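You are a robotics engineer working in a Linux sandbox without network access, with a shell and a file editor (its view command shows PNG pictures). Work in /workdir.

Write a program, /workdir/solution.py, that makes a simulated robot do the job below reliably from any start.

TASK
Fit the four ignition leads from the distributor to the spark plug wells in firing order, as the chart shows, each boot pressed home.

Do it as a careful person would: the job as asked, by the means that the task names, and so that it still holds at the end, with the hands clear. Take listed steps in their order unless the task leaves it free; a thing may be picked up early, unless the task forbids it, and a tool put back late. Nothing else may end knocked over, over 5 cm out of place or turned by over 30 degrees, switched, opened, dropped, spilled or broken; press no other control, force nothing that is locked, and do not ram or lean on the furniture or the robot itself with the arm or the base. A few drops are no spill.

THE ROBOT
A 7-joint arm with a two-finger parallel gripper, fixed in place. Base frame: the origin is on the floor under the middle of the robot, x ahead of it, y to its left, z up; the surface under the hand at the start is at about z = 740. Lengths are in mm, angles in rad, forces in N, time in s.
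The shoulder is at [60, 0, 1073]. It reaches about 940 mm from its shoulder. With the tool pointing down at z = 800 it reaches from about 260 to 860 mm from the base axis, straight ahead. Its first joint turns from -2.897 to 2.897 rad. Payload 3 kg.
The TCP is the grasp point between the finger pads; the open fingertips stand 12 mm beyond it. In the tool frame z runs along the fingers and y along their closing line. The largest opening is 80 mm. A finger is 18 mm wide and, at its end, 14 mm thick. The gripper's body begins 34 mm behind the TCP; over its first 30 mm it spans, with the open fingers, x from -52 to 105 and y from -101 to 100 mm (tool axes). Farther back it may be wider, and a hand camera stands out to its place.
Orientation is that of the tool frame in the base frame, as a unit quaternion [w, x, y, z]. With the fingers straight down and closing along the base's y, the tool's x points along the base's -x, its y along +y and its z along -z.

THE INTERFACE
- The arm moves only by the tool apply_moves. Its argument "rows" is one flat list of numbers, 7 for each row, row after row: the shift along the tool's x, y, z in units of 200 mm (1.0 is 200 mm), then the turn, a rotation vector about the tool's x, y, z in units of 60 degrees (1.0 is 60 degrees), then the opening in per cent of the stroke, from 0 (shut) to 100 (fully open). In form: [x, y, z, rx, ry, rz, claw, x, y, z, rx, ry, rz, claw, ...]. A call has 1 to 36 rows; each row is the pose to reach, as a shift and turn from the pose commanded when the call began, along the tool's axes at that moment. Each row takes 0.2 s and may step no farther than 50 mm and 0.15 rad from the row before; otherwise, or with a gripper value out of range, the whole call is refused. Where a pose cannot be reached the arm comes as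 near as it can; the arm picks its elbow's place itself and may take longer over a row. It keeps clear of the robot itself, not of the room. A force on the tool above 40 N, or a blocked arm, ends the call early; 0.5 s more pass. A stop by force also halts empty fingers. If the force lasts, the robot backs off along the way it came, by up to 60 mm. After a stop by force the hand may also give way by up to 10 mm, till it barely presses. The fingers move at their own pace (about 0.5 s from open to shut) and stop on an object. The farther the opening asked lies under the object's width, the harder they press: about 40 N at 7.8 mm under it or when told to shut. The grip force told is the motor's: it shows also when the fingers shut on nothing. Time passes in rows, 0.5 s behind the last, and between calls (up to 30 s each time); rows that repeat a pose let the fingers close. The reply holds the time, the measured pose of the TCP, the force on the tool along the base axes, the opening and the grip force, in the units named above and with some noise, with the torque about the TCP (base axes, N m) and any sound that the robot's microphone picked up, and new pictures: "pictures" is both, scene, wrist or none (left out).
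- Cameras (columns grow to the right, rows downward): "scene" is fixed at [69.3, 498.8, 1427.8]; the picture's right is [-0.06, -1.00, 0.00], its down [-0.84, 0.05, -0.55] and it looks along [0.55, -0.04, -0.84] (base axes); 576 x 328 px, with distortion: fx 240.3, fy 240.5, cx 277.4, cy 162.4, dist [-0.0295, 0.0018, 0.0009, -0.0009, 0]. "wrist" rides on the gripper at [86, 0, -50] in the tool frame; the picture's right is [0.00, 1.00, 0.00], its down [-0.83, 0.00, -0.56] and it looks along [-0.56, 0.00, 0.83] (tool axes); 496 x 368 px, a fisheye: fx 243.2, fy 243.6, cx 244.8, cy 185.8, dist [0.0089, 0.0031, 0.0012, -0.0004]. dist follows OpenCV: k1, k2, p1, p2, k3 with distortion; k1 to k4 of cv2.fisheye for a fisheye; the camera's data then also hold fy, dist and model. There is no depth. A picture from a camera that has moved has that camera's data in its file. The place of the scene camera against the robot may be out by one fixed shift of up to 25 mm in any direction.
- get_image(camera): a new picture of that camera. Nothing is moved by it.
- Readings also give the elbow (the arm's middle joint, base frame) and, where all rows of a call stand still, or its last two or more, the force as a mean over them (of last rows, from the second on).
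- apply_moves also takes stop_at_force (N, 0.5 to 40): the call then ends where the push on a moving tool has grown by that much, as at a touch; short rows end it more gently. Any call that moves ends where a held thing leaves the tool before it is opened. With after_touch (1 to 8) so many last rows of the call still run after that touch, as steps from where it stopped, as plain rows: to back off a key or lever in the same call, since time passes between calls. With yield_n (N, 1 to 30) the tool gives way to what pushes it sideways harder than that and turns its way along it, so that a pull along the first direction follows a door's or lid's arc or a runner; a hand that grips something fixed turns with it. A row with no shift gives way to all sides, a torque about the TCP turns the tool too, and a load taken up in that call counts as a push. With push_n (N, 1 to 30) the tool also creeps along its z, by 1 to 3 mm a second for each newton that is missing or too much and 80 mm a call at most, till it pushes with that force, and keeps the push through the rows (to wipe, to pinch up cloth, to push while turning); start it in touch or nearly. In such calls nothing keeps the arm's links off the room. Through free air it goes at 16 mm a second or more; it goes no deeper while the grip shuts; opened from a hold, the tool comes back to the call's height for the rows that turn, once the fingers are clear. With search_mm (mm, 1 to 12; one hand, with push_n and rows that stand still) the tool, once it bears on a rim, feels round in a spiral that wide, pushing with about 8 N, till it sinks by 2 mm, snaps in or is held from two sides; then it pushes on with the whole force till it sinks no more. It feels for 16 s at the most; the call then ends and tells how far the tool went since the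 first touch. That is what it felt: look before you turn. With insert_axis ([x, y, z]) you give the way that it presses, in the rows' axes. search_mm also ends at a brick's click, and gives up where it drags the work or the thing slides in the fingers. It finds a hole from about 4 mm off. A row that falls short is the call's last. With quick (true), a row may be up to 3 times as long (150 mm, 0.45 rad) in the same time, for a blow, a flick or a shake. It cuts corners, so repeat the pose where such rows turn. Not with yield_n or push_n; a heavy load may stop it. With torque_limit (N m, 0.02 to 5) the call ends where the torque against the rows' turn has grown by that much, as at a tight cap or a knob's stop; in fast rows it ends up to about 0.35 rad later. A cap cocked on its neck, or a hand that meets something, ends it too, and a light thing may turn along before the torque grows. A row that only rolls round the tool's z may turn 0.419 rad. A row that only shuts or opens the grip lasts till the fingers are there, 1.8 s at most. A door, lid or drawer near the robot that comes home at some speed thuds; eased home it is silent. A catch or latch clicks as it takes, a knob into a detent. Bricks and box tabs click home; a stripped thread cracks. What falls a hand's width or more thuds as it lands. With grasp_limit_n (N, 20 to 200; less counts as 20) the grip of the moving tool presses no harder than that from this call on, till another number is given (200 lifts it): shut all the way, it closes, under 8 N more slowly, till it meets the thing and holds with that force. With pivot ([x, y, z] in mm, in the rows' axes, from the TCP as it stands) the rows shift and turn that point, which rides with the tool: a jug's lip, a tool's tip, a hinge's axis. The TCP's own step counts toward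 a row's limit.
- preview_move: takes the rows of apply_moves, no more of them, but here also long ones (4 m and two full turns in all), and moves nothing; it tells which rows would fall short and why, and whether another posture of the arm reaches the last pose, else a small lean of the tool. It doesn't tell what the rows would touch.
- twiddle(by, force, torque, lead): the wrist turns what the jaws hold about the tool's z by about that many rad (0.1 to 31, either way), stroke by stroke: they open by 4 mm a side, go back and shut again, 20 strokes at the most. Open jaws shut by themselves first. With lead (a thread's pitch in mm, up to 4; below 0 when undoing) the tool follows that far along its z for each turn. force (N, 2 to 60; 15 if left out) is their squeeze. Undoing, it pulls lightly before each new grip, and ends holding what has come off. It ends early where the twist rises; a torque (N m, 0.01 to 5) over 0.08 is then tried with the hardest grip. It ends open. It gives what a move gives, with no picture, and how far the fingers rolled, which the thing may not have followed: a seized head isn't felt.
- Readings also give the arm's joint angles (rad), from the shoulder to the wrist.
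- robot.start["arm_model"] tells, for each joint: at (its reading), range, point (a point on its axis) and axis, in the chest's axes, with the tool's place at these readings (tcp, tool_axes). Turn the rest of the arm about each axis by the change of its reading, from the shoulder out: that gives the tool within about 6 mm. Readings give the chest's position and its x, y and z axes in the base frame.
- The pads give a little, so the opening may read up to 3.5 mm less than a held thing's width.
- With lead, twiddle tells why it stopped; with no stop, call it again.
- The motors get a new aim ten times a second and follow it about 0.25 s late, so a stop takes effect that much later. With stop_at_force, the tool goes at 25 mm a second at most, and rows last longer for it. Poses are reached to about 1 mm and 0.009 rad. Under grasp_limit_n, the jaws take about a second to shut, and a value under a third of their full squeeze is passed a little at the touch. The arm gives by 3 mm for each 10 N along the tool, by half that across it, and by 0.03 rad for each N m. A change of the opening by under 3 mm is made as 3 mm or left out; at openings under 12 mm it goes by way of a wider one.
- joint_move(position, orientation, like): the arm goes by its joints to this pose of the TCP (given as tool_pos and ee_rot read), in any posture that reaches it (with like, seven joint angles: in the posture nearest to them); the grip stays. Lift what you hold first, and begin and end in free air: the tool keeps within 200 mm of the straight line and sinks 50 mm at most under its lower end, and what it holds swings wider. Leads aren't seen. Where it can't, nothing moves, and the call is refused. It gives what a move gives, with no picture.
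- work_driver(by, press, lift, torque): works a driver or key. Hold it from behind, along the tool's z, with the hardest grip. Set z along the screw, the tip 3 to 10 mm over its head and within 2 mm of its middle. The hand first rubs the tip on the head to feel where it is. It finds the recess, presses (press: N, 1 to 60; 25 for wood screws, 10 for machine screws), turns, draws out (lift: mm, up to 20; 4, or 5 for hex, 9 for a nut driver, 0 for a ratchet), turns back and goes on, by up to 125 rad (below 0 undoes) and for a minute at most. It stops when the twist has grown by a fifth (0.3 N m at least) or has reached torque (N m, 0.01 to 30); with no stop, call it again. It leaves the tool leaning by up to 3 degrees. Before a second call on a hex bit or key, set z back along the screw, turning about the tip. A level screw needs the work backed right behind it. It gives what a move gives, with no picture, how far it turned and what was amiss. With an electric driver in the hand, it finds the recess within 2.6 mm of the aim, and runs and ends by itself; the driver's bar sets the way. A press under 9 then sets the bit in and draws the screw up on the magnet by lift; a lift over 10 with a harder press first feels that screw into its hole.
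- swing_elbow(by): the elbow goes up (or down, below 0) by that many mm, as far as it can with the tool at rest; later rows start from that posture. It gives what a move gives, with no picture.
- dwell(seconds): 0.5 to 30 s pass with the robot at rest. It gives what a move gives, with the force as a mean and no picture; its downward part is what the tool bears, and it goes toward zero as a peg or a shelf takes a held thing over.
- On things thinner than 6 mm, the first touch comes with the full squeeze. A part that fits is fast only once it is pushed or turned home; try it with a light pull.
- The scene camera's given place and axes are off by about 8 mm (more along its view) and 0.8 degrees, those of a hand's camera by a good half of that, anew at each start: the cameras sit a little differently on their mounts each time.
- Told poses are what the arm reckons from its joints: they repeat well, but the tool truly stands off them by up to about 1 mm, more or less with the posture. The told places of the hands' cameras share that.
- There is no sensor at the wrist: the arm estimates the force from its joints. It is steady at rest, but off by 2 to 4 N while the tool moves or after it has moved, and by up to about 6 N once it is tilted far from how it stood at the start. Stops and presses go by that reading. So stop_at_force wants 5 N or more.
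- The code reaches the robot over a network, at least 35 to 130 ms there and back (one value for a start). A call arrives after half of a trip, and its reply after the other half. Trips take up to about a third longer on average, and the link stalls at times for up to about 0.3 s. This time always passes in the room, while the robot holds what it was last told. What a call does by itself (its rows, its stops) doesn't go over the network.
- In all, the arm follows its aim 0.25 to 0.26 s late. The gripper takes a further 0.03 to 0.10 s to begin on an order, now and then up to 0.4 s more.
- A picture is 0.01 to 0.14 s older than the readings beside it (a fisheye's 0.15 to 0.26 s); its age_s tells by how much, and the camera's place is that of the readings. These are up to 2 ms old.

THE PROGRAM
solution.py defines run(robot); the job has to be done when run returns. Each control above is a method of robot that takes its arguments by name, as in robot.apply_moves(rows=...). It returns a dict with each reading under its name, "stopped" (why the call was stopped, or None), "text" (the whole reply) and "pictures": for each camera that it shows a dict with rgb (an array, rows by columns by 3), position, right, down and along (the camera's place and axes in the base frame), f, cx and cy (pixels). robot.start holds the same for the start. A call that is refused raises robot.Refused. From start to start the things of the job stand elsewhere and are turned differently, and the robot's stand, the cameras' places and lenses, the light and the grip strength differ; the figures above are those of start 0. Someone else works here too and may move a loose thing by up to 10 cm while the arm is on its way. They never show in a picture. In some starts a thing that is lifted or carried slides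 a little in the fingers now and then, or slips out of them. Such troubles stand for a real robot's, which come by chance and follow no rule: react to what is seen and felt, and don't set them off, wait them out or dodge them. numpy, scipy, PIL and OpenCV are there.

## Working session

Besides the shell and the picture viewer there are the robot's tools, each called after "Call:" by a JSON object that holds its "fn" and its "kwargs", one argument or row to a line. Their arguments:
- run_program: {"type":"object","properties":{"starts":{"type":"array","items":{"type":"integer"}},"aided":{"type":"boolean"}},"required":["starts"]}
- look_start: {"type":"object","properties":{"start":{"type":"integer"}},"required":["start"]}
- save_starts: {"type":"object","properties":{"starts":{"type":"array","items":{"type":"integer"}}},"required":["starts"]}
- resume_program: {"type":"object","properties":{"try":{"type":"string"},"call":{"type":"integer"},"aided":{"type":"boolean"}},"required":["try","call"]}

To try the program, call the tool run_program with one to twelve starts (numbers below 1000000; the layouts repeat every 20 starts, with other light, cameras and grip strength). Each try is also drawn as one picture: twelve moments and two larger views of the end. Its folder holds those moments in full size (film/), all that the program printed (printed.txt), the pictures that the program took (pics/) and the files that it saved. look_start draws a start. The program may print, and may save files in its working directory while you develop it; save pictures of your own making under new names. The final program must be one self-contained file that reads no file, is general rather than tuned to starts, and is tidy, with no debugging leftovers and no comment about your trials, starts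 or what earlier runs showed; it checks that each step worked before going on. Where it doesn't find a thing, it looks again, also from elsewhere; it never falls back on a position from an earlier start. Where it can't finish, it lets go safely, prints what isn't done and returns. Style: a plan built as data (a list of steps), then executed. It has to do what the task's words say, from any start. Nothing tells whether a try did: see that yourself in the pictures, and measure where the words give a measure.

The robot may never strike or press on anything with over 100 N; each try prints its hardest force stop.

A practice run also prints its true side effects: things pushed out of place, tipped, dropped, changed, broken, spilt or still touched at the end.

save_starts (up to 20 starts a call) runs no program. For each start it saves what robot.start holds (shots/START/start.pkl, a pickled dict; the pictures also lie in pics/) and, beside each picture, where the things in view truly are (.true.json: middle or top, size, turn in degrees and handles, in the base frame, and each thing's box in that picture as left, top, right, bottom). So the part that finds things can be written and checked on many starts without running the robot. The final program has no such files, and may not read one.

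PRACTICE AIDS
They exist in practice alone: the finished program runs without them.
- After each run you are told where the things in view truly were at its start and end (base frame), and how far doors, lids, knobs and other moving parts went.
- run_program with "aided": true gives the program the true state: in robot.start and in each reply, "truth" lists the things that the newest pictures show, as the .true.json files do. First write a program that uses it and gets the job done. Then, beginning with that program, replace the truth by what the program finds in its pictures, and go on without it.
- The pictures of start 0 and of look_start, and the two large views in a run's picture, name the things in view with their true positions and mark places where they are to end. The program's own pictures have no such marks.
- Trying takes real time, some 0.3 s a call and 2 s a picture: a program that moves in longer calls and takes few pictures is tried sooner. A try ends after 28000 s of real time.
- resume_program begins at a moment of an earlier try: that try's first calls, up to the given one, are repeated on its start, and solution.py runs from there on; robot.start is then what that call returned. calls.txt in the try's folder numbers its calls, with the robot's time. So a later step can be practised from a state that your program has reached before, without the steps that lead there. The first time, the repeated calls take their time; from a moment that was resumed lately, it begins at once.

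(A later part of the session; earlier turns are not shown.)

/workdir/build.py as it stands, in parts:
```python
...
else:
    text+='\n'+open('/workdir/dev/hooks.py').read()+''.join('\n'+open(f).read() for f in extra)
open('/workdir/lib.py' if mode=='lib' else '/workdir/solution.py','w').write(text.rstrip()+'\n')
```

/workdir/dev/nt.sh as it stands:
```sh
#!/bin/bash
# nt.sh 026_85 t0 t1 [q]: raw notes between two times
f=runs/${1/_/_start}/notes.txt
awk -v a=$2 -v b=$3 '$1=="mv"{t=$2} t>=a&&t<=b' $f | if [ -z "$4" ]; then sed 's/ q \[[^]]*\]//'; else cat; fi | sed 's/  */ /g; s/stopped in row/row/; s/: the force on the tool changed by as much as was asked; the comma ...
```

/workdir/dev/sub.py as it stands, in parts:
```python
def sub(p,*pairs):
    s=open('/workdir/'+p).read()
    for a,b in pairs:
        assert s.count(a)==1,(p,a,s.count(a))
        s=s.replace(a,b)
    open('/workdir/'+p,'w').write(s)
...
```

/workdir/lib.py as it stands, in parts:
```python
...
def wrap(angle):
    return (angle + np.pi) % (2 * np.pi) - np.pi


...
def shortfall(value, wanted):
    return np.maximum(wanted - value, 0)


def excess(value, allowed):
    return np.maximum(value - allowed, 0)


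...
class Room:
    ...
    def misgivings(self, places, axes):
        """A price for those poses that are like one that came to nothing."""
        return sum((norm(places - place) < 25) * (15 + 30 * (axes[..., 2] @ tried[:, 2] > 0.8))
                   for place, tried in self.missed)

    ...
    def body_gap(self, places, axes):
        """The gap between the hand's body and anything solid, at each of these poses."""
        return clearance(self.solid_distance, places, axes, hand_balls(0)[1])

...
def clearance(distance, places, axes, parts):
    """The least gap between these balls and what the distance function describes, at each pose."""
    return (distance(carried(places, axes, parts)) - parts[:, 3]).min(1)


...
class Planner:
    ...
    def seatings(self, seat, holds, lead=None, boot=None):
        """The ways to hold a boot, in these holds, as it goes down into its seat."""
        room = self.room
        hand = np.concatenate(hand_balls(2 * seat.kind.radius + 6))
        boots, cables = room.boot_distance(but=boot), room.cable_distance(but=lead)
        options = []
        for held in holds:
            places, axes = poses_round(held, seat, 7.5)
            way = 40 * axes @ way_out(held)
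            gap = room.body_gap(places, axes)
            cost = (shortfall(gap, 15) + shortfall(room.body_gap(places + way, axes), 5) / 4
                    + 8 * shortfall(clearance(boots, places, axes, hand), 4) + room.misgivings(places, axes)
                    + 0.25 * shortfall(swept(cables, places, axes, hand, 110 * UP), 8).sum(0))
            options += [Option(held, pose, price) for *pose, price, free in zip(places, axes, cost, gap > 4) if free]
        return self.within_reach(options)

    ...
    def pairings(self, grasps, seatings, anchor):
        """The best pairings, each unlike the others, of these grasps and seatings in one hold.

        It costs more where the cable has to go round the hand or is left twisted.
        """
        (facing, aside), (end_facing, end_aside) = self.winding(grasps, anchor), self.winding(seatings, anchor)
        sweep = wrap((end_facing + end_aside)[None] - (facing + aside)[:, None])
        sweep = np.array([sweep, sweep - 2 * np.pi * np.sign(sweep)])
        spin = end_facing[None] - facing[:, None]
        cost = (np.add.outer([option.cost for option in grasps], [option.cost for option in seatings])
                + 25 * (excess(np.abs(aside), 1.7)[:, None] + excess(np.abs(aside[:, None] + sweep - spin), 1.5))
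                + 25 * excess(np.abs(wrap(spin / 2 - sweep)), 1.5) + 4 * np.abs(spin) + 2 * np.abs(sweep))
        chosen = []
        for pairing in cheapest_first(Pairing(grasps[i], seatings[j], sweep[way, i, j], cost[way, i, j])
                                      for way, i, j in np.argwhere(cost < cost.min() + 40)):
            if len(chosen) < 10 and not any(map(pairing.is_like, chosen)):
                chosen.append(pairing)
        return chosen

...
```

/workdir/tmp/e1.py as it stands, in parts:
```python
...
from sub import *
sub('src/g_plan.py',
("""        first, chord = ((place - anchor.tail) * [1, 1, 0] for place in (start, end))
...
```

```bash
cd /workdir && cat src/h1_hand.py
```

```text
# ---------------------------------------------------------------- handling

PRESSES = ((28, 1.5 * DEG), (30, 3 * DEG), (32, 2 * DEG), (32, 4.5 * DEG), (34, 3 * DEG))  # force, rocking
TUG_FORCE = 25.0  # the most that the hand pulls on fitted cables
ARM_GIVE = 0.2  # mm for each newton


class Hand:
    """Carries out planned moves, and feels boots into their seats."""

    def __init__(self, arm, room):
        self.arm, self.room, self.planner = arm, room, Planner(arm, room)
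        self.held = held_boot(PLUG, np.pi / 2, 0)  # the boot last taken, in the tool frame
        self.random = np.random.default_rng(0)
        self.repeating = False
        self.engaged = False  # whether the fingers are down at a boot

    def variation(self, count):
        """Random numbers by which a repeated attempt differs from the first."""
        return self.random.normal(size=count) * self.repeating

    def reach(self, pose, joints=None):
        """Go through free air to a pose, in this posture or else in the easiest one."""
        arm = self.arm
        if joints is None:
            joints = arm.kinematics.postures(*stacked([[pose]]))[0][0]
        for skip in (0, 1, 0, 2):
            route = [arm.joints] + self.planner.routes(joints)[skip]
            stops = np.concatenate([arm.kinematics.stops(start, goal) for start, goal in zip(route, route[1:])])
            poses = list(zip(*arm.kinematics.forward(stops)[:2]))[:-1] + [pose]
            with suppress(arm.robot.Refused):
                for stop, posture in zip(poses, stops):
                    arm.swing_to(stop, posture)
                return
            note("   refused", posture)  # DEV
            self.draw_in()
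        path = self.planner.through(arm.pose, (no_lower(pose[0], arm.pose[0][2]), pose[1]), pose)
        if not self.is_open(path):
            raise Trouble("the arm found no way")
        arm.travel(path, step=20)

    def draw_in(self):
        """Draw the hand in toward the robot and raise the elbow: from there most ways are open."""
        arm, shoulder = self.arm, self.arm.kinematics.shoulder
        place, axes = self.planner.aloft(arm.pose)
        height = self.room.table + (LANE if arm.holding else HIGH + 40)
        near = at_height(shoulder + 470 * level(azimuth_of(place - shoulder)), height)
        arm.follow(self.planner.through(arm.pose, (no_lower(place, arm.pose[0][2]), axes), (near, axes)), step=25)
        with suppress(arm.robot.Refused):
            arm.reading = arm.listen(arm.robot.swing_elbow(by=300))

    def begin(self, moves):
        """Go to the start of the best of these moves that the arm can go through, and give that move."""
        costs = np.array([move.cost for move in moves]) + 4 * self.variation(len(moves))
        for _ in moves[:6]:
            move = moves[costs.argmin()]
            note_plan(self, move)  # DEV
            self.reach(move.poses[0], move.joints)
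            if self.arm.can_follow(move.poses):
                return move
            costs += [np.inf if other is move else 20 * (norm(other.joints - move.joints) < 0.6) for other in moves]
        raise Trouble("the arm has no way to do it")

    def take(self, moves, loose=False):
        """Begin one of these moves and close the fingers on its boot; gives that move."""
        arm = self.arm
        arm.set_jaws(36)
        move = self.begin(moves)
        grasp = move.path[0]
        boot = move.held.out_of(grasp)
        self.held, self.engaged = move.held, True
        if len(move.way_in) > 1:
            arm.travel(move.way_in[:-1], step=20, swivel=0.1)
            arm.follow(move.way_in[-1:], step=5, rest=1, stop_at_force=12)
        if loose and boot.kind is not CABLE:
            match = Sight([arm.photo()], self.room.engine).boot_match(boot.kind, boot.row[None])[0]
            note("   ready", match)  # DEV
            if match < 0.3:
                raise Trouble(f"the {boot.kind.name} is no longer where it was")
        self.room.missed.append(grasp)
        arm.set_jaws(move.opening)
        arm.follow([grasp], step=4, stop_at_force=12)
        arm.photo()  # DEV
        if norm(arm.pose[0] - grasp[0]) > 5:
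            raise Trouble("something is in the fingers' way")
        arm.set_jaws(0)
        if not boot.kind.radius - 1 < arm.width < 2 * boot.kind.radius + 1.5:
            arm.set_jaws(move.opening)
            raise Trouble(f"the fingers did not close on the {boot.kind.name} alone")
        self.held = boot.into(arm.pose)
        self.held.shoulder[1], self.held.axis = 0, unit(self.held.axis * [1, 0, 1])
        return move

    def carry(self, path, **options):
        self.arm.travel(path, step=20, swivel=0.1, rest=2, **options)
        if not self.arm.holding:
            raise Trouble("the lead slipped out of the fingers")

    def dab(self, seat, axes, aside=0):
        """Lower the held boot's tip into a seat's mouth, or so far beside it; False if it meets something."""
        arm = self.arm
        home, axes = aligned(axes, self.held, seat)
        rim = home + seat.kind.tip_length * UP + aside * axes[:, 1]
        rise = max(seat.shoulder[2] + (12 if aside else 3.5) - self.held.out_of(arm.pose).tip[2], 0)
        above = arm.pose[0] + rise * UP
        path = [(above, arm.pose[1]), (no_lower(rim + 3.5 * UP, above[2]), axes), (rim - DAB_DEPTH * UP, axes)]
        free = arm.follow(path, step=2, swivel=0.04, stop_at_force=10)
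        if not arm.holding:
            raise Trouble("the lead slipped out of the fingers")
        return free

    def feels_walls(self):
        """Whether the held boot's tip meets something close by on both sides, as it does in a seat's mouth."""
        arm, (place, axes) = self.arm, self.arm.pose
        for side in (1, -1):
            free = arm.follow([(place + 6 * side * axes[:, 1], axes)], step=0.8, stop_at_force=7)
            gap = side * (arm.pose[0] - place) @ axes[:, 1]
            note("  wall", not free, (arm.pose[0] - place) @ axes, arm.force @ axes)  # DEV
            arm.follow([(place, axes)], step=2)
            if free or gap > 3.2:
                return False
        return True

    def find_mouth(self, seat):
        """Dab where the seat's mouth most likely is, and learn from each touch, till the tip sinks in.

        Now and then a dab beside the mouth tells whether the boot has slid along the fingers.
        """
        arm, hunch, axes = self.arm, Hunch(self.held, seat), self.arm.pose[1]
        arm.photo(); note_truth("held", self.held.out_of(arm.pose))  # DEV
        for count in range(24):
            aside = seat.kind.tip_radius + 3.5 if count % 10 == 2 else 0
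            free = self.dab(seat, axes, aside)
            note("  try", (hunch.held.out_of(arm.pose).tip - seat.shoulder) @ np.array([np.cross(axes[:, 1], UP), axes[:, 1], UP]).T)  # DEV
            depth = seat.shoulder[2] - self.held.out_of(arm.pose).tip[2]
            if not aside and depth > ROUNDING + (0.6 if count > 2 else 1.5) and self.feels_walls():
                return
            hunch.learn(arm.pose, touched=not free)
            self.held = hunch.best()
        raise Trouble("the boot found no way in")

    def press(self, seat, axes, force, wobble):
        """Press the held boot down, rocking it by this angle so that it doesn't jam; gives the height left."""
        arm = self.arm
        home, axes = aligned(axes, self.held, seat)
        pivot, phases = seat.at(0.3 * seat.kind.tip_length), np.arange(34)[:, None] * 60 * DEG
        rocks = turn(wobble * (np.sin(phases) * axes[:, 1] + np.cos(phases) * np.cross(axes[:, 1], UP) / 2))
        rises = np.linspace(arm.pose[0][2] - home[2] - 2, -10, len(rocks))[:, None]
        places = pivot + np.einsum("nij,nj->ni", rocks, home + np.maximum(rises, 0) * UP - pivot)
        free = self.room.body_gap(places, rocks @ axes) > 1.5
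        give = 2 * axes[2, 2] * axes[:, 2] * [1, 1, 0]  # the arm gives most along the tool
        places += np.minimum(rises, 0) * UP - give
        if free.any():
            arm.follow(list(zip(places[free], rocks[free] @ axes)), step=10, stop_at_force=force)
        note("  press", self.held.out_of(arm.pose).shoulder - seat.shoulder, arm.heard["snap"], arm.force)  # DEV
        return arm.pose[0][2] - home[2]

    def press_home(self, seat, hold):
        """Press an entered boot till it snaps; True if it does. One that jams is let loose to right itself."""
        arm, snaps, axes = self.arm, self.arm.heard["snap"], self.arm.pose[1]
        for count, (force, wobble) in enumerate(PRESSES):
            had_snapped = arm.heard["snap"] > snaps
            left = self.press(seat, axes, force, wobble)
            if arm.force[2] > 8:
                arm.follow([(arm.pose[0] + ARM_GIVE * arm.force, arm.pose[1])])
            if arm.heard["snap"] == snaps and (count or left < -2):
                arm.set_jaws(2 * seat.kind.radius + 5)
                self.held, standing = hold, seat.raised(np.clip(left, 5, seat.kind.tip_length))
                arm.follow([aligned(axes, hold, standing)], step=3, swivel=0.05, stop_at_force=10)
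                arm.set_jaws(0)
            if had_snapped or (arm.heard["snap"] > snaps and left < 1.2) or not arm.holding:
                break
        return arm.heard["snap"] > snaps

    def is_open(self, path):
        """Whether the arm can follow this path without the hand's body meeting anything solid."""
        return self.room.body_gap(*unzipped(path)).min() > 2 and self.arm.can_follow(path)

    def ways_up(self, shift):
        """Ways out of the cables for the open hand that begin with this shift, the steepest first."""
        planner, (place, axes) = self.planner, self.arm.pose
        for share, rise in ((1, 130), (1, 50), (1, 0), (0.6, 0), (0, 0)):
            start = place + share * shift
            yield planner.through((start, axes), (start + rise * UP, axes), planner.aloft((start, axes)))
        inward = unit(self.arm.kinematics.shoulder - place)
        for length, way in product((150, 60), unit([UP - axes[:, 2], UP, inward - axes[:, 2], UP + inward])):
            yield [(place + length * way, axes)]

    def let_go(self):
        """Open the fingers and rise clear of the cables. If one holds the hand, go back and try beside."""
        arm = self.arm
        arm.set_jaws(max(arm.opening, 2 * self.held.kind.radius + 8))
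        place, axes = arm.pose
        start = place + SHORT_APPROACH * axes @ way_out(self.held)
        asides = np.array([(0, 0, 0), (0, 0, -70), (0, 120, -12), (0, -120, -12), (-90, 0, 0)]) @ axes.T
        for force, aside in product((10, TUG_FORCE), asides):
            path = next(filter(self.is_open, self.ways_up(start + aside - arm.pose[0])), None)
            if not path or arm.follow(path, step=10, swivel=0.1, stop_at_force=force):
                break
            note("  NB snag", arm.force)  # DEV
            passed = np.argmin([norm(pose[0] - arm.pose[0]) for pose in path])
            arm.follow(path[:passed][:1:-1] + [(start + 25 * UP, axes)], step=10, swivel=0.1, stop_at_force=TUG_FORCE)
        self.engaged = False

    def set_down(self, pose):
        """Lower the held boot to this pose, or till just before it touches."""
        if not self.arm.follow([pose], step=4, stop_at_force=8):
            self.arm.follow([(self.arm.pose[0] + 4 * UP, self.arm.pose[1])])

    def hoist(self):
        """Lift the held lead clear of everything."""
        arm, planner, table, shoulder = self.arm, self.planner, self.room.table, self.arm.kinematics.shoulder
        place, axes = arm.pose
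        if place[2] < table + HIGH - 10:
            path = planner.through(arm.pose, (no_lower(place, table + 200), axes), planner.aloft(arm.pose))
            arm.follow(path, step=20, swivel=0.1)
        if arm.pose[0][2] < table + HIGH - 30:
            self.reach(planner.aloft(arm.pose))
        place, axes = arm.pose
        near = place - excess(norm((place - shoulder)[:2]), 560) * level(azimuth_of(place - shoulder))
        paths = [planner.through(arm.pose, (at_height(near, table + height), axes)) for height in (LANE, LANE - 90)]
        self.carry(next(filter(arm.can_follow, paths), [arm.pose]))

    def lay_down(self, sweep=0):
        """Lay the held lead on a free part of the table."""
        self.hoist()
        move = self.begin(self.planner.layings(self.held, self.arm.pose[0], sweep))
        self.carry(move.path[:-1])
        self.set_down(move.path[-1])
        self.room.missed = [pose for pose in self.room.missed if pose[0][2] > self.room.table + COVER_HEIGHT]
        self.let_go()

    def put_back(self, move):
        """Take the held boot back along a move to where it was picked up."""
        place, axes = self.arm.pose
        passed = 1 + np.argmin([norm(pose[0] - place) for pose in move.path[1:-1]])
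        self.carry([(place + 15 * UP, axes)] + move.path[passed:0:-1], stop_at_force=TUG_FORCE)
        self.set_down(move.path[0])
```

```bash
cd /workdir && cat src/i_job.py && cat src/f_arm.py
```

```text
# ---------------------------------------------------------------- the job

ATTEMPTS = 24


class Job:
    def __init__(self, robot):
        self.arm, self.room = Arm(robot), Room()
        self.hand = Hand(self.arm, self.room)
        self.scout, self.planner = Scout(self.hand), self.hand.planner
        self.put_down = None  # how to be rid of what is held, should its step fail
        self.setbacks = (Trouble, robot.Refused, ValueError, LookupError)  # the last two: a search came up empty

    def fetch(self, number):
        """Lift a loose lead by its plug boot in a hold for this well; one that lies badly is laid out first."""
        room, hand, planner = self.room, self.hand, self.planner
        self.put_down = hand.lay_down
        for choosy, surcharge in ((True, 0), (True, 0), (False, 50)):
            views = self.scout.survey_table()
            holds = {lead: {} if choosy and not lead.is_relaxed else planner.well_holds(number, lead)
                     for lead in room.loose}
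            moves = {lead: move for lead in room.loose for move in planner.liftings(lead, holds[lead], surcharge)[:1]}
            note("  choices", [(round(move.cost), round(room.burial(lead))) for lead, move in moves.items()])  # DEV
            if not moves:
                raise Trouble("no lead can be taken")
            lead = min(moves, key=lambda one: moves[one].cost + room.burial(one) - 45 * one.huddling)
            self.scout.study(lead, moves[lead].path[0][0], views)
            move = hand.take(planner.liftings(lead, holds[lead], surcharge), loose=True)
            room.loose.remove(lead)
            hand.carry(move.path[1:])
            place, axes = move.path[0]
            if move.held in holds[lead]:
                hand.hoist()
                return lead, axes @ hand_side(move.held.axis)
            self.arm.photo("scene"); note_hang(self.arm)  # DEV
            hand.lay_down(sweep=65 * np.sign((lead.line.mean(0) - place) @ axes[:, 1]) * (move.held.kind is CABLE))
        raise Trouble("no lead comes to lie well")

    def bring_lead(self, number):
        """Put a loose lead's plug boot into its well, with the other boot standing on the cover beside it."""
        hand, seat = self.hand, self.room.seats[number, PLUG]
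        lead, up = self.fetch(number)
        move = hand.begin(self.planner.deliveries(number, [hand.held], lead, up))
        note("  landing", self.room.engine.local(move.landing))  # DEV
        self.room.missed.append(move.path[-1])
        hand.carry(move.path[:-1])
        self.room.missed.pop()
        hand.find_mouth(seat)
        self.room.fitted[number] = Lead({PIN: standing_at(PIN, move.landing)})
        self.finish(number, PLUG, move)

    def move_free_end(self, number, kind):
        """Do the best that can be done for the free boot of a lead whose other boot is seated."""
        lead, seats = self.room.fitted[number], self.room.seats
        boot, anchor = lead.boots.get(kind), lead.boots[other_kind(kind)]
        hopeful = boot and lead.grasps[kind] < 3 + lead.grasps[CABLE]
        transfers = self.planner.transfers(lead, boot, seats[number, kind], anchor) if hopeful else []
        awkward = least_cost(transfers) > 90 and lead.grasps[CABLE] < 3
        rightings = self.planner.rightings(lead, anchor, seats[number, PLUG]) if awkward else []
        note("  NB costs", least_cost(transfers), least_cost(rightings))  # DEV
        if 2 * least_cost(rightings) + 50 + 30 * lead.grasps[CABLE] < min(least_cost(transfers), 240):
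            self.stand_up(lead, kind, rightings)
        elif least_cost(transfers) < 220:
            self.transfer(number, kind, transfers)
        else:
            self.take_out(number, anchor)

    def carry_over(self, lead, moves):
        """Take a part of a half-fitted lead and carry it till just before the end of one of these moves."""
        lead.grasps[moves[0].held.kind] += 1
        move = self.hand.take(moves)
        self.put_down = partial(self.hand.put_back, move)
        self.hand.carry(move.path[1:-1], stop_at_force=TUG_FORCE)
        self.arm.photo("scene")  # DEV
        return move

    def transfer(self, number, kind, moves):
        move = self.carry_over(self.room.fitted[number], moves)
        self.hand.find_mouth(self.room.seats[number, kind])
        self.finish(number, kind, move)

    def stand_up(self, lead, kind, moves):
        move = self.carry_over(lead, moves)
        self.hand.set_down(move.path[-1])
        lead.boots[kind] = standing_at(kind, move.landing)
        lead.line = arch(*lead.boots.values())
        self.arm.photo(); self.arm.photo("scene")  # DEV
        self.put_down = None
        self.hand.let_go()

    def take_out(self, number, anchor):
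        """Pull a lead whose free end can't be got at out of its seat, and lay it out on the table anew."""
        hand = self.hand
        self.put_down = None
        move = hand.take(self.planner.pickups(self.room.fitted[number], anchor, standing_holds(anchor.kind)))
        place, axes = move.path[0]
        self.arm.travel([(place + (anchor.kind.tip_length + 5) * UP, axes)], step=3)
        del self.room.fitted[number]
        self.put_down = hand.lay_down
        hand.lay_down()

    def press_again(self, number):
        """Press a lead's boots that stand in their seats but are not home. One that won't go is put in afresh."""
        room, lead = self.room, self.room.fitted[number]
        for kind, boot in lead.boots.items():
            if room.is_entered(number, kind) and not room.is_home(number, kind):
                lead.presses[kind] += 1
                if lead.presses[kind] % 5:
                    move = self.hand.take(self.planner.pressings(lead, boot, room.seats[number, kind]))
                    self.finish(number, kind, move)
                elif room.is_entered(number, other_kind(kind)):
                    return self.move_free_end(number, kind)
                else:
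                    return self.take_out(number, boot)

    def finish(self, number, kind, move):
        """Press the held boot, which has entered its seat, home and let it go."""
        lead, seat = self.room.fitted[number], self.room.seats[number, kind]
        self.put_down = None
        if not self.room.is_entered(number, kind):
            lead.line = arch(seat, lead.boots[other_kind(kind)])
        lead.boots[kind] = seat.raised(HOME_WITHIN)
        if self.hand.press_home(seat, move.held):
            lead.boots[kind] = seat
            self.room.missed.clear()
        self.hand.let_go()

    def seat_boot(self, number, kind):
        """See to it that one boot of the lead with this number is home."""
        room = self.room
        if number in room.fitted or self.arm.heard["pop"] > self.scout.pops:
            self.scout.watch_leads()
        if number not in room.fitted:
            self.bring_lead(number)
        elif room.is_entered(number, kind) or not room.is_home(number, other_kind(kind)):
            self.press_again(number)
        else:
            self.move_free_end(number, kind)
        if not room.is_home(number, kind):
            raise Trouble("the boot is not home yet")

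    def check_boots(self):
        self.scout.watch_leads()
        for key in self.room.seats:
            if not self.room.is_home(*key):
                self.seat_boot(*key)
                raise Trouble("a boot had come loose")

    def stand_clear(self):
        shoulder = self.arm.kinematics.shoulder
        bearing = azimuth_of(self.room.engine.origin - shoulder)
        self.hand.reach((at_height(shoulder + 380 * level(bearing), self.room.table + HIGH + 60), lean(bearing, 0)))

    def recover(self):
        """Put down what is held and get the fingers clear."""
        for _ in range(3):
            with suppress(*self.setbacks):
                if self.arm.holding and self.put_down:
                    self.put_down()
                break
        with suppress(*self.setbacks):
            if self.hand.engaged:
                self.hand.let_go()

    def attempt(self, step):
        """Carry out a step, again and a little differently where it goes wrong; True if it worked."""
        for count in range(ATTEMPTS):
            self.hand.repeating = count > 0
            TAG[0] = step.goal; note("STEP", step.goal, count, self.arm.reading["t"])  # DEV
            try:
                step.action(*step.arguments)
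                return True
            except self.setbacks as trouble:
                print(f"{step.goal}: {trouble}")
                note("  TROUBLE", trouble); self.arm.photo(); self.arm.photo("scene")  # DEV
                self.recover()
        return False


@dataclass
class Step:
    goal: str
    action: Callable
    arguments: tuple = ()


def make_plan(job):
    plan = [Step("find the engine", job.scout.find_engine),
            Step("measure the wells and towers", job.scout.measure_engine),
            Step("read the chart", job.scout.read_wiring)]
    for number, ordinal in enumerate(("first", "second", "third", "fourth")):
        plan += [Step(f"seat the {ordinal} lead's {kind.name}", job.seat_boot, (number, kind)) for kind in (PLUG, PIN)]
    return plan + [Step("check all boots", job.check_boots), Step("stand clear", job.stand_clear)]


def run(robot):
    job = Job(robot)
    plan = make_plan(job)
    for index, step in enumerate(plan):
        if not job.attempt(step):
            print("Not done:", "; ".join(left.goal for left in plan[index:]))
            return
    print("All four leads are fitted.")

# ---------------------------------------------------------------- the arm

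STANCES = np.array([(0, 0)] + [(side * swivel, -side * roll) for swivel, roll in (
    (1.2, 0.8), (1.15, 2.3), (0.6, 0.4), (0.3, 1.8), (1.7, 1.0), (2.1, 1.2)) for side in (1, -1)])  # joints 3 and 5


class Kinematics:
    """The arm's joints, for sorting out many poses at once."""

    def __init__(self, start):
        model, chest = start["arm_model"], np.array(start["chest position"])
        self.home = np.array(model["at"])
        self.low, self.high = np.array(model["range"]).T
        self.points, self.axes = np.array(model["point"]) + chest, unit(model["axis"])
        self.tcp, self.tool_axes = np.array(model["tcp"]) + chest, np.array(model["tool_axes"]).T
        self.shoulder = self.points[0]
        self.mast = np.array([-157, 150 * np.sign(start["pictures"]["scene"]["position"][1])])

    def forward(self, joints):
        rotation, shift = np.tile(np.eye(3), (len(joints), 1, 1)), np.zeros((len(joints), 3))
        points, axes = [], []
        for point, axis, angle in zip(self.points, self.axes, (joints - self.home).T[..., None, None]):
            points.append(rotation @ point + shift)
            axes.append(rotation @ axis)
            skew = np.cross(np.eye(3), axis)
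            rotation = rotation @ (np.eye(3) + np.sin(angle) * skew + (1 - np.cos(angle)) * (skew @ skew))
            shift = points[-1] - rotation @ point
        return rotation @ self.tcp + shift, rotation @ self.tool_axes, np.stack(points, 1), np.stack(axes, 1)

    def forearm(self, joints):
        """Points from the elbow to the wrist, for each of these postures."""
        points = self.forward(joints)[2]
        return np.linspace(points[:, 3], points[:, 5], 12)

    def solve(self, places, axes, joints, rounds=30):
        """The joint angles for these poses that lie nearest to the given ones, and what error is left."""
        for _ in range(rounds):
            tcp, tool_axes, points, hinges = self.forward(joints)
            twist = np.cross(tool_axes, axes, axis=-2).sum(2) / 2
            cosine = (np.sum(tool_axes * axes, (1, 2)) - 1) / 2
            error = np.hstack([(places - tcp) / 300, unit(twist) * np.arctan2(norm(twist), cosine)[:, None]])
            lever = np.concatenate([np.cross(hinges, tcp[:, None] - points) / 300, hinges], 2)
            step = lever @ np.linalg.solve(lever.transpose(0, 2, 1) @ lever + 1e-3 * np.eye(6), error[..., None])
            joints = np.clip(joints + step[..., 0] / np.maximum(1, np.abs(step).max(1) / 0.4), self.low, self.high)
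        return joints, norm(error)

    def ease(self, joints, error):
        """How far postures are from the joints' ends, a straight wrist or arm, a low elbow and the camera's mast."""
        to_ends = np.minimum(joints - self.low, self.high - joints).min(1)
        elbow = self.forward(joints)[2][:, 3]
        room = np.min([to_ends, np.abs(joints[:, 5]), joints[:, 3] - 0.55, (elbow[:, 2] - self.shoulder[2] + 40) / 250,
                       (norm(elbow[:, :2] - self.mast) - 110) / 200], 0)
        return np.where(error < 0.01, np.minimum(room, 0.5), -1)

    def trail(self, places, axes, joints):
        """The least ease on each path (a row of poses) when it is begun in these postures."""
        ease = 1
        for knot in range(places.shape[1]):
            joints, error = self.solve(places[:, knot], axes[:, knot], joints, rounds=3)
            ease = np.minimum(ease, self.ease(joints, error))
        return ease

    def postures(self, places, axes, stances=STANCES):
        """For each path, the best posture to begin it in and its least ease on the way."""
        count = len(stances)
        swivel, roll = np.tile(stances, (len(places), 1)).T
        places, axes = np.repeat(places, count, 0), np.repeat(axes, count, 0)
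        seeds = np.tile([0, 0, 0, 2.1, 0, 0.9, 0], (len(places), 1))
        seeds[:, 0], seeds[:, 1] = azimuth_of(places[:, 0] - self.shoulder) - swivel, 0.2 + 0.5 * np.abs(swivel)
        seeds[:, 2], seeds[:, 4] = swivel, roll
        left = self.forward(seeds)[1].transpose(0, 2, 1) @ axes[:, 0]
        middle = (self.low[6] + self.high[6]) / 2
        seeds[:, 6] = middle + wrap(np.arctan2(left[:, 1, 0] - left[:, 0, 1], left[:, 0, 0] + left[:, 1, 1]) - middle)
        first, _ = self.solve(places[:, 0], axes[:, 0], np.clip(seeds, self.low, self.high))
        ease = self.trail(places, axes, first)
        best = (np.minimum(ease, 0.35) - 0.04 * np.abs(swivel) - 0.02 * np.abs(roll)).reshape(-1, count).argmax(1)
        best += np.arange(0, len(ease), count)
        return first[best], ease[best]

    def upright(self, joints):
        """The postures near these with the upper arm upright and the hand high: between them the way is always open."""
        bearing, _, _, heading = self.polar(*self.forward(joints)[:2]).T[:4]
        postures = np.tile([0, 0.02, 0, 1.45, 0, 1.67, 0], (len(joints), 1))
        postures[:, 0], postures[:, 2], postures[:, 6] = joints[:, 0], bearing - joints[:, 0], -heading
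        return np.clip(postures, self.low + 0.1, self.high - 0.1)

    def stops(self, start, goal):
        """Postures on the straight way between two, so close that the tool's path neither dips nor bulges much."""
        places = self.forward(np.linspace(start, goal, 13))[0]
        dip = places[[0, -1], 2].min() - places[:, 2].min()
        bulge = norm(places - np.linspace(places[0], places[-1], 13)).max()
        if dip < 25 and bulge < 120 and np.abs((goal - start) * [1, 1, 1, 1, 0.7, 1, 0.35]).max() < 1.2:
            return [goal]
        return self.stops(start, (start + goal) / 2) + self.stops((start + goal) / 2, goal)

    def polar(self, places, axes):
        """Poses as bearing, reach and height round the shoulder, heading off the bearing, and tilt."""
        offset = places - self.shoulder
        bearing = azimuth_of(offset)
        heading = azimuth_of(-(turn(swing(axes[..., 2], -UP)) @ axes)[..., 0])
        tilt = rotvec_of(lean(heading, 0).transpose(0, 2, 1) @ axes)
        return np.column_stack([bearing, norm(offset[:, :2]), places[:, 2],
                                wrap(heading - bearing - np.pi / 4) + np.pi / 4, tilt])

    def arc(self, start, goal, shares):
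        """Poses at these shares of a way that goes round the shoulder and keeps the wrist within its turn."""
        first, last = self.polar(*unzipped([start, goal]))
        way = first + np.outer(shares, last - first)
        places = self.shoulder * [1, 1, 0] + way[:, 1:2] * level(way[:, 0]) + way[:, 2:3] * UP
        return list(zip(places, lean(way[:, 0] + way[:, 3], 0) @ turn(way[:, 4:])))


class Arm:
    """The robot's controls. A pose is a pair: the TCP's place and the tool's axes as columns."""

    def __init__(self, robot):
        self.robot, self.reading = robot, robot.start
        self.kinematics = Kinematics(robot.start)
        self.opening = 80.0
        self.mount, self.gains = np.zeros(7), np.ones(3)  # corrections for the wrist camera
        self.heard = Counter()  # how many boots have snapped home and popped out so far

    @property
    def pose(self):
        w, x, y, z = self.reading["ee_rot"]
        return np.array(self.reading["tool_pos"], float), Rotation.from_quat([x, y, z, w]).as_matrix()

    @property
    def force(self):
        return np.array(self.reading.get("mean force", self.reading["contact_force"]), float)

    @property
    def joints(self):
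        return np.array(self.reading["joint angles"], float)

    @property
    def width(self):
        return self.reading["gripper_width"]

    @property
    def holding(self):
        return self.opening == 0 and self.width > 2

    def listen(self, reply):
        self.heard.update(sound for sound in ("snap", "pop") if sound in reply["text"])
        return reply

    def offsets(self, path):
        """The shifts and turns, along the tool's axes, from the present pose to those of a path."""
        place, axes = self.pose
        offsets = [np.zeros(6)]
        for goal, goal_axes in path:
            short = rotvec_of(axes.T @ goal_axes)
            rotvec = min((short, short - 2 * np.pi * unit(short)), key=lambda r: norm(r - offsets[-1][3:]))
            offsets.append(np.concatenate([(goal - place) @ axes, rotvec]))
        return np.array(offsets)

    def rows(self, offsets):
        scaled = np.column_stack([offsets / np.repeat([200, np.pi / 3], 3), np.full(len(offsets), self.opening / 0.8)])
        return scaled.ravel().tolist()

    def can_follow(self, path):
        offsets = self.offsets(path)[1:]
        offsets = offsets[np.unique(np.linspace(0, len(offsets) - 1, 36).round().astype(int))]
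        try:
            reply = self.robot.preview_move(rows=self.rows(offsets))
        except self.robot.Refused:
            note("preview refused")  # DEV
            return False
        if "would fall short" in reply: note("preview", reply["text"][:200])  # DEV
        return "would fall short" not in reply

    def follow(self, path, step=40.0, swivel=0.13, rest=0, **options):
        """Go through these poses by at most step and swivel in a row; False if a touch ended it."""
        while True:
            knots, rows, owners = self.offsets(path), [], []
            for index, (start, goal) in enumerate(zip(knots, knots[1:])):
                change = goal - start
                count = int(np.ceil(max(norm(change[:3]) / step, norm(change[3:]) / swivel, 1)))
                rows += list(np.linspace(start, goal, count + 1)[1:])
                owners += [index] * count
            room = 36 - rest
            rows = np.array(rows[:room] + rows[:room][-1:] * rest)
            self.reading = self.listen(self.robot.apply_moves(rows=self.rows(rows), **options))
            note_move(self, path)  # DEV
            if self.reading["stopped"]:
                return False
            if len(owners) <= room:
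                return True
            path = path[owners[room]:]

    def travel(self, path, **options):
        """Follow a path through free air to its end."""
        if not self.follow(path, **options):
            raise Trouble(f"the arm was stopped: {self.reading['stopped']}")
        if norm(self.pose[0] - path[-1][0]) > 25:
            raise Trouble("the arm fell short")

    def swing_to(self, pose, joints):
        """Go by the joints to a pose, in this posture."""
        x, y, z, w = Rotation.from_matrix(pose[1]).as_quat().tolist()
        reply = self.robot.joint_move(position=pose[0].tolist(), orientation=[w, x, y, z], like=joints.tolist())
        self.reading = self.listen(reply)
        note_move(self, [pose])  # DEV
        if self.reading["stopped"]:
            raise Trouble(f"the arm was stopped: {self.reading['stopped']}")

    def set_jaws(self, opening):
        self.opening = opening
        self.follow([self.pose], rest=2)

    def photo(self, camera="wrist"):
        reply = self.listen(self.robot.get_image(camera=camera))
        picture = reply["pictures"][camera]
        note_picture(self, camera, picture, reply)  # DEV
        if camera == "scene":
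            return View(picture)
        picture = dict(picture, rgb=(picture["rgb"] * self.gains).astype(np.float32))
        return View(picture, self.pose, hand_outline(self.pose, self.width)).remount(self.mount)
```

```bash
cd /workdir && cat dev/k5.py && cat dev/k2.py && cat dev/k3.py && cat dev/rp.py
```

```text
"""k5.py num names: transfers by class, for the first look at this lead's free boot"""
from rp import *
lib.note=lambda *a:None
def side(job,held,axes): return int(round(wrap(azimuth_of(-(axes@hand_side(held.axis)))-job.room.engine.azimuth)/DEG))
def al(h): return round(np.arctan2(h.axis[0],h.axis[2])/DEG)
num=int(sys.argv[1])
for name in sys.argv[2:]:
    name,*after=name.split(':'); after=int(after[0]) if after else 0
    S=next(s for s in states(name) if s['n']>after and s['tag']=='watch' and len(job_of(name,s).room.fitted)>num)
    job=job_of(name,S); room=job.room; P=job.planner; lead=room.fitted[num]; boot,anchor,seat=lead.boots[PIN],lead.boots[PLUG],room.seats[num,PIN]
    print(name,room.engine.local(boot.tip).round())
    info={}; tp=P.tethered_paths
    def spy(pairing,anchor,upright):
        for path,price in tp(pairing,anchor,upright):
            info[id(path)]=(pairing,upright,price,path); yield path,price
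    P.tethered_paths=spy
    all_angles=dict(lib.STANDING_ANGLES)
    for a,pr in all_angles.items():
        lib.STANDING_ANGLES={a:pr}; seen=set()
        for m in P.transfers(lead,boot,seat,anchor):
            p,up,price,_=info[id(m.path)]; (f0,a0),(f1,a1)=P.winding([p.grasp],anchor),P.winding([p.seating],anchor); spin=(f1-f0)[0]
            k=(round(spin/1.5),np.sign(p.sweep),round(side(job,m.held,m.path[-1][1])/90))
            if k in seen or m.cost>(290 if after else 125): continue
            seen.add(k); print(f'  a{a} c{m.cost:.0f} h{side(job,m.held,m.path[0][1])}>h{side(job,m.held,m.path[-1][1])} spin{spin/DEG:.0f} sweep{p.sweep/DEG:.0f} grasp{p.grasp.cost:.0f} seat{p.seating.cost:.0f} wind{p.cost-p.grasp.cost-p.seating.cost:.0f} path{m.cost-p.cost:.0f} up{up}')
    lib.STANDING_ANGLES=all_angles
"""k2.py old|new runs: best transfer at each first look at a free boot"""
import sys
if sys.argv[1]=='old':
    sys.path.insert(0,'/workdir/tmp'); import oldlib; sys.modules['lib']=oldlib
from rp import *
import glob
lib.note=lambda *a:None
out={}
for d in sorted(x for r in sys.argv[2:] for x in glob.glob(f'/workdir/runs/{r}_start*')):
    name=d.split('/')[-1].replace('_start','_'); seen=set()
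    for S in states(name):
        if S['tag']!='watch': continue
        job=job_of(name,S); room=job.room; n=len(room.fitted)-1
        if n in seen or n not in room.fitted or not room.is_home(n,PLUG) or room.is_home(n,PIN) or PIN not in room.fitted[n].boots: continue
        seen.add(n); lead=room.fitted[n]
        M=job.planner.transfers(lead,lead.boots[PIN],room.seats[n,PIN],lead.boots[PLUG])
        if M:
            m=M[0]; K=job.arm.kinematics; q=m.joints[None]
            for p,a in m.way_in+m.path[:1]: q,_=K.solve(p[None],a[None],q)
            own=ball_distance([lead.cable_balls()])
            out[name,n]=(round(m.cost),round(np.arctan2(m.held.axis[0],m.held.axis[2])/DEG),describe(job,m.path[0]).split('] ')[1],describe(job,m.path[-1]).split('] ')[1].split()[0],round(own(np.linspace(*K.forward(q)[2][0,[3,5]],20)).min()+3.5),round(clearance(own,p[None],a[None],hand_balls(28)[1])[0]+3.5))
pickle.dump(out,open(f'/workdir/tmp/k2_{sys.argv[1]}.pkl','wb'))
import pickle
A,B=(pickle.load(open(f'/workdir/tmp/k2_{x}.pkl','rb')) for x in('old','new'))
print(len(A),len(B))
for k in A:
    if A[k][1:4]!=B.get(k,(0,)*6)[1:4]: print(k,*A[k],' => ',*B.get(k,()))
"""replay: a Job with the room as it was at the last state before picture n"""
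import sys; sys.path.insert(0,'/workdir')
from lib import *
import lib
class R:
    Refused=RuntimeError
def states(name):
    f=open('/workdir/runs/'+name.replace('_','_start')+'/state.pkl','rb'); out=[]
    while True:
        try: out.append(pickle.load(f))
        except EOFError: return out
def job_of(name,S):
    r=R(); r.start=pickle.load(open(f"/workdir/shots/{int(name.split('_')[1])%20}/start.pkl",'rb'))
    job=Job(r); room=job.room
    room.place(Frame(*S['engine']),Frame(*S['chart'])); room.sockets=room.engine.world(np.concatenate([WELLS,TOWERS]))
    for n,t in enumerate(range(4)):
        room.seats[n,PLUG]=Boot(PLUG,room.sockets[(1,3,4,2)[t]-1],-UP); room.seats[n,PIN]=Boot(PIN,room.sockets[4+t],-UP)
    for B,line in S['leads']:
        lead=Lead({k:Boot(k,*B[k.name]) for nm in B for k in(PLUG,PIN) if k.name==nm},line,np.ones(len(line)-1)); num=None
        for k,b in list(lead.boots.items()):
            for n in range(4):
                if norm(room.seats[n,k].shoulder-b.shoulder)<2.5: lead.boots[k]=room.seats[n,k]; num=n
        if num is None: room.loose.append(lead)
        else: room.fitted[num]=lead
    return job
if __name__=='__main__':
    import glob
    lib.note=lambda *a:None
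    for d in sorted(x for r in sys.argv[1:] for x in glob.glob(f'/workdir/runs/{r}_start*')):
        name=d.split('/')[-1].replace('_start','_')
        for S in states(name):
            if S['tag']!='watch': continue
            job=job_of(name,S); room=job.room
            for n,lead in room.fitted.items():
                for k in (PLUG,PIN):
                    if room.is_home(n,k): continue
                    b=lead.boots.get(k)
                    if b is None: print(name,S['n'],n,k.name,'unseen'); continue
                    if b.tip[2]>room.engine.origin[2]-5 and b.axis[2]<-0.8: continue
                    M=job.planner.transfers(lead,b,room.seats[n,k],lead.boots[other_kind(k)])
                    print(name,S['n'],n,k.name[:4],room.engine.local(b.tip).round(),(b.axis@room.engine.axes).round(1),[(round(m.cost),round(np.arctan2(m.held.axis[0],m.held.axis[2])/DEG)) for m in M[:1]],flush=True)
```

```bash
cd /workdir && python - <<'E'
import sys; sys.path.insert(0,'/workdir/dev')
from sub import *
sub('src/g_plan.py',
("+ 25 * excess(np.abs(wrap(spin / 2 - sweep)), 1.5)","+ 45 * excess(np.abs(wrap(spin / 2 - sweep)), 1.5)"),
("""            gap = room.body_gap(places, axes)
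            cost = (shortfall(gap, 15) + shortfall(room.body_gap(places + way, axes), 5) / 4
                    + 8 * shortfall(clearance(boots, places, axes, hand), 4) + room.misgivings(places, axes)
""","""            gap, boot_gap = room.body_gap(places, axes), clearance(boots, places, axes, hand)
            cost = (shortfall(gap, 15) + shortfall(room.body_gap(places + way, axes), 5) / 4
                    + 8 * shortfall(boot_gap, 4) + 12 * shortfall(boot_gap, 0) + room.misgivings(places, axes)
"""))
E
cp lib.py tmp/lib_prev.py; python build.py lib; cd dev; export OMP_NUM_THREADS=1; time python k5.py 1 037_191 037_181 037_184 036_172 | cut -c1-120
```

```text
037_191 [90. -0.  1.]
  a50 c106 h45>h112 spin69 sweep119 grasp4 seat85 wind13 path5 up0
  a50 c112 h-8>h-83 spin-77 sweep-240 grasp3 seat21 wind71 path17 up0
  a50 c114 h127>h-83 spin-206 sweep-244 grasp6 seat21 wind66 path22 up1
  a40 c114 h-8>h-23 spin-17 sweep-231 grasp10 seat25 wind65 path13 up0
  a40 c119 h-8>h-83 spin-77 sweep-231 grasp10 seat18 wind77 path13 up0
  a-60 c102 h83>h-75 spin207 sweep118 grasp40 seat21 wind19 path22 up1
  a-60 c103 h68>h-75 spin221 sweep119 grasp39 seat21 wind20 path22 up1
  a-75 c81 h60>h-75 spin229 sweep119 grasp14 seat22 wind20 path26 up1
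  a-75 c83 h75>h-75 spin215 sweep118 grasp16 seat22 wind19 path26 up1
037_181 [ 92. -18.   1.]
  a50 c89 h150>h-83 spin-231 sweep-220 grasp11 seat19 wind39 path20 up1
  a50 c99 h120>h-83 spin-201 sweep-220 grasp12 seat19 wind48 path20 up1
  a40 c101 h157>h-90 spin-246 sweep-220 grasp27 seat19 wind34 path21 up1
  a40 c108 h127>h-83 spin-209 sweep-222 grasp23 seat17 wind47 path21 up1
  a60 c108 h112>h-83 spin-193 sweep-219 grasp4 seat27 wind50 path26 up1
  a60 c108 h150>h-98 spin-245 sweep-224 grasp9 seat28 wind37 path34 up1
  a30 c89 h-30>h-150 spin239 sweep149 grasp49 seat8 wind22 path10 up1
  a30 c90 h120>h-143 spin98 sweep136 grasp64 seat8 wind12 path5 up1
  a30 c97 h-15>h-165 spin209 sweep143 grasp55 seat13 wind20 path9 up1
  a30 c104 h135>h-128 spin98 sweep139 grasp59 seat15 wind15 path15 up1
  a-60 c101 h67>h-68 spin225 sweep145 grasp34 seat24 wind21 path23 up1
  a-60 c102 h82>h-68 spin211 sweep143 grasp36 seat24 wind20 path23 up1
  a-75 c87 h90>h-75 spin196 sweep142 grasp17 seat23 wind19 path28 up1
  a-75 c89 h67>h-75 spin218 sweep145 grasp18 seat23 wind20 path28 up1
037_184 [ 80. -28.   1.]
  a50 c91 h111>h-98 spin-205 sweep-213 grasp5 seat23 wind41 path21 up1
  a50 c109 h22>h-98 spin-117 sweep-202 grasp4 seat23 wind60 path21 up1
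  a40 c103 h119>h-105 spin-222 sweep-214 grasp22 seat23 wind37 path21 up1
  a40 c106 h104>h-105 spin-206 sweep-213 grasp21 seat23 wind40 path21 up1
  a60 c117 h97>h-98 spin-188 sweep-211 grasp10 seat30 wind45 path32 up1
  a-60 c109 h89>h-98 spin179 sweep149 grasp38 seat27 wind18 path26 up1
  a-60 c110 h60>h-83 spin224 sweep154 grasp36 seat26 wind21 path27 up1
  a-75 c92 h52>h-75 spin240 sweep152 grasp11 seat29 wind22 path30 up1
036_172 [85.  2.  1.]
  a50 c109 h52>h112 spin62 sweep116 grasp4 seat87 wind13 path6 up0
  a50 c111 h-8>h-83 spin-76 sweep-243 grasp2 seat22 wind70 path18 up0
  a50 c117 h127>h-83 spin-207 sweep-246 grasp4 seat22 wind68 path23 up1
  a40 c113 h-8>h-23 spin-16 sweep-233 grasp9 seat26 wind63 path15 up0
  a40 c115 h0>h-83 spin-83 sweep-242 grasp13 seat18 wind72 path13 up0
  a-60 c105 h90>h-75 spin199 sweep119 grasp33 seat25 wind18 path28 up1
  a-60 c106 h60>h-75 spin227 sweep123 grasp32 seat25 wind20 path28 up1
  a-75 c85 h52>h-75 spin235 sweep117 grasp16 seat21 wind20 path28 up1
real	0m45.460s
user	0m45.292s
sys	0m0.112s
```

```bash
cd /workdir && cp tmp/lib_prev.py tmp/oldlib.py && cd dev && export OMP_NUM_THREADS=1; (python k2.py old 036 037 & python k2.py new 036 037; wait); python k3.py | cut -c1-200
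```

```text
93 93
('036_160', 0) 35 -50 h145 t[13, 51] h-135 124 16  =>  42 -60 h143 t[14, 61] h-120 124 12
('036_161', 1) 78 50 h148 t[-5, -52] h-82 99 7  =>  81 30 h126 t[-5, -30] h-142 124 0
('036_164', 1) 86 50 h100 t[-12, -54] h-90 124 10  =>  90 -75 h-135 t[13, 69] h98 124 18
('036_171', 1) 82 50 h35 t[-5, -47] h112 124 18  =>  100 -60 h-108 t[6, 60] h105 124 -5
('036_172', 1) 83 50 h51 t[-4, -45] h112 124 17  =>  85 -75 h-130 t[5, 70] h105 124 21
('037_181', 1) 83 50 h148 t[-5, -49] h-83 100 4  =>  87 -75 h-92 t[2, 71] h105 124 21
('037_184', 1) 81 50 h100 t[-11, -55] h-98 124 12  =>  91 50 h108 t[-10, -56] h-98 124 12
('037_191', 1) 80 50 h44 t[-3, -42] h112 124 16  =>  81 -75 h-124 t[6, 67] h105 124 20
```

```bash
cd /workdir && python dev/s.py 037 180 | cut -c1-260 | head -70
```

```text
== 180 All four leads are fitted. 
1P@30 c40a90 c9a90 c6a40 c3a40 d6 p-0 | 1D@266 f c5a50 d1 p-0 
2P@361 c5a45 c15a45 prev c21a45 d1 p0 | 2D@471 f c19a50 d1 p-0 
3P@596 c4a45 c6a45 d4 p0 | 3D@718 f c9a50 d1 p1 
4P@823 c39a90 c1a90 c39a90 c1a90 c9a40 c46a40 prev c48a40 prev c136a40 d6 p9 p7 p-0 SNAG | 4D@1131 f(-22,-49,-58) f(-23,-56,-60) Tinf/R14 c14a50 THUD !boot is not home yet | 4D.1@1234 f(-37,-91,-70) f(-37,-91,-71) c57a-60 !fingers did not close on distributor 
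```

```bash
cd /workdir && dev/nt.sh 037_180 960 1135 | cut -c1-230 | grep -v "^ *mv\|try \|wall " | head -60
```

```text
 pic 98 wrist
 pic 99 wrist
 pic 100 wrist
 pic 101 wrist
 pic 102 wrist
 found plug boot [305.6 -26.7 -59.9] [-0.29 -0.96 0.05] 0.90
 found distributor boot [393.5 39.3 -59.6] [ 0.31 -0.93 0.2 ] 0.87
 pairs [(89, np.float64(0.62))]
 loose ['pd-1']
 choices [(9, 0)]
 pic 103 wrist
 pic 104 wrist
 truth study est-true [ 0.43 -0.35 -1.95] tilt 90.00 95 yaw -53.00
 move cost 8.63 alpha 40 [ 6.6 0. 19.2] [311, -8, -53] h-18 t[0, 50] -> [311, -8, 305] h-18 t[0, 0]
 pic 105 wrist
 ready 0.83
 pic 106 wrist
 move cost 45.95 alpha 40 [ 7. 0. 19.4] [-18, -89, 490] h-0 t[0, 0] -> [-41, -7, 19] h-0 t[0, -40]
preview would fall short: row 17, 18, 19, 20, 21, 22, 23, 24 (row 17: joint 6 at its end (1 is at the shoulder); short by 8.0 mm and 0.0 rad; another posture of the arm reaches the last pose)
 move cost 48.26 alpha 40 [ 7. 0. 19.4] [-12, -88, 490] h7 t[0, 0] -> [-40, -7, 19] h7 t[0, -40]
preview would fall short: row 19, 20, 21, 22, 23, 24 (row 19: joint 6 at its end (1 is at the shoulder); short by 4.0 mm and 0.0 rad; another posture of the arm reaches the last pose)
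 move cost 136.14 alpha 40 [ 7. 0. 19.4] [15, -84, 490] h52 t[0, 0] -> [-35, -4, 19] h52 t[0, -40]
 landing [-16. 28. 0.]
 pic 107 wrist
 truth held est-true [-0.62 2.13 0.41] tilt 0.37 6 yaw -64.00
 press [-0.17 0.1 9.1 ] 6 [-2.4 0.7 -1.6]
 press [ 0.07 -0.22 7.3 ] 6 [-1.7 -1.5 -0.7]
 press [ 0.11 1.21 -0.45] 7 [-3.4 -0.1 31.3]
 NB snag [0.3 3.8 3.8]
STEP seat the fourth lead's distributor boot 0 1131.70
```

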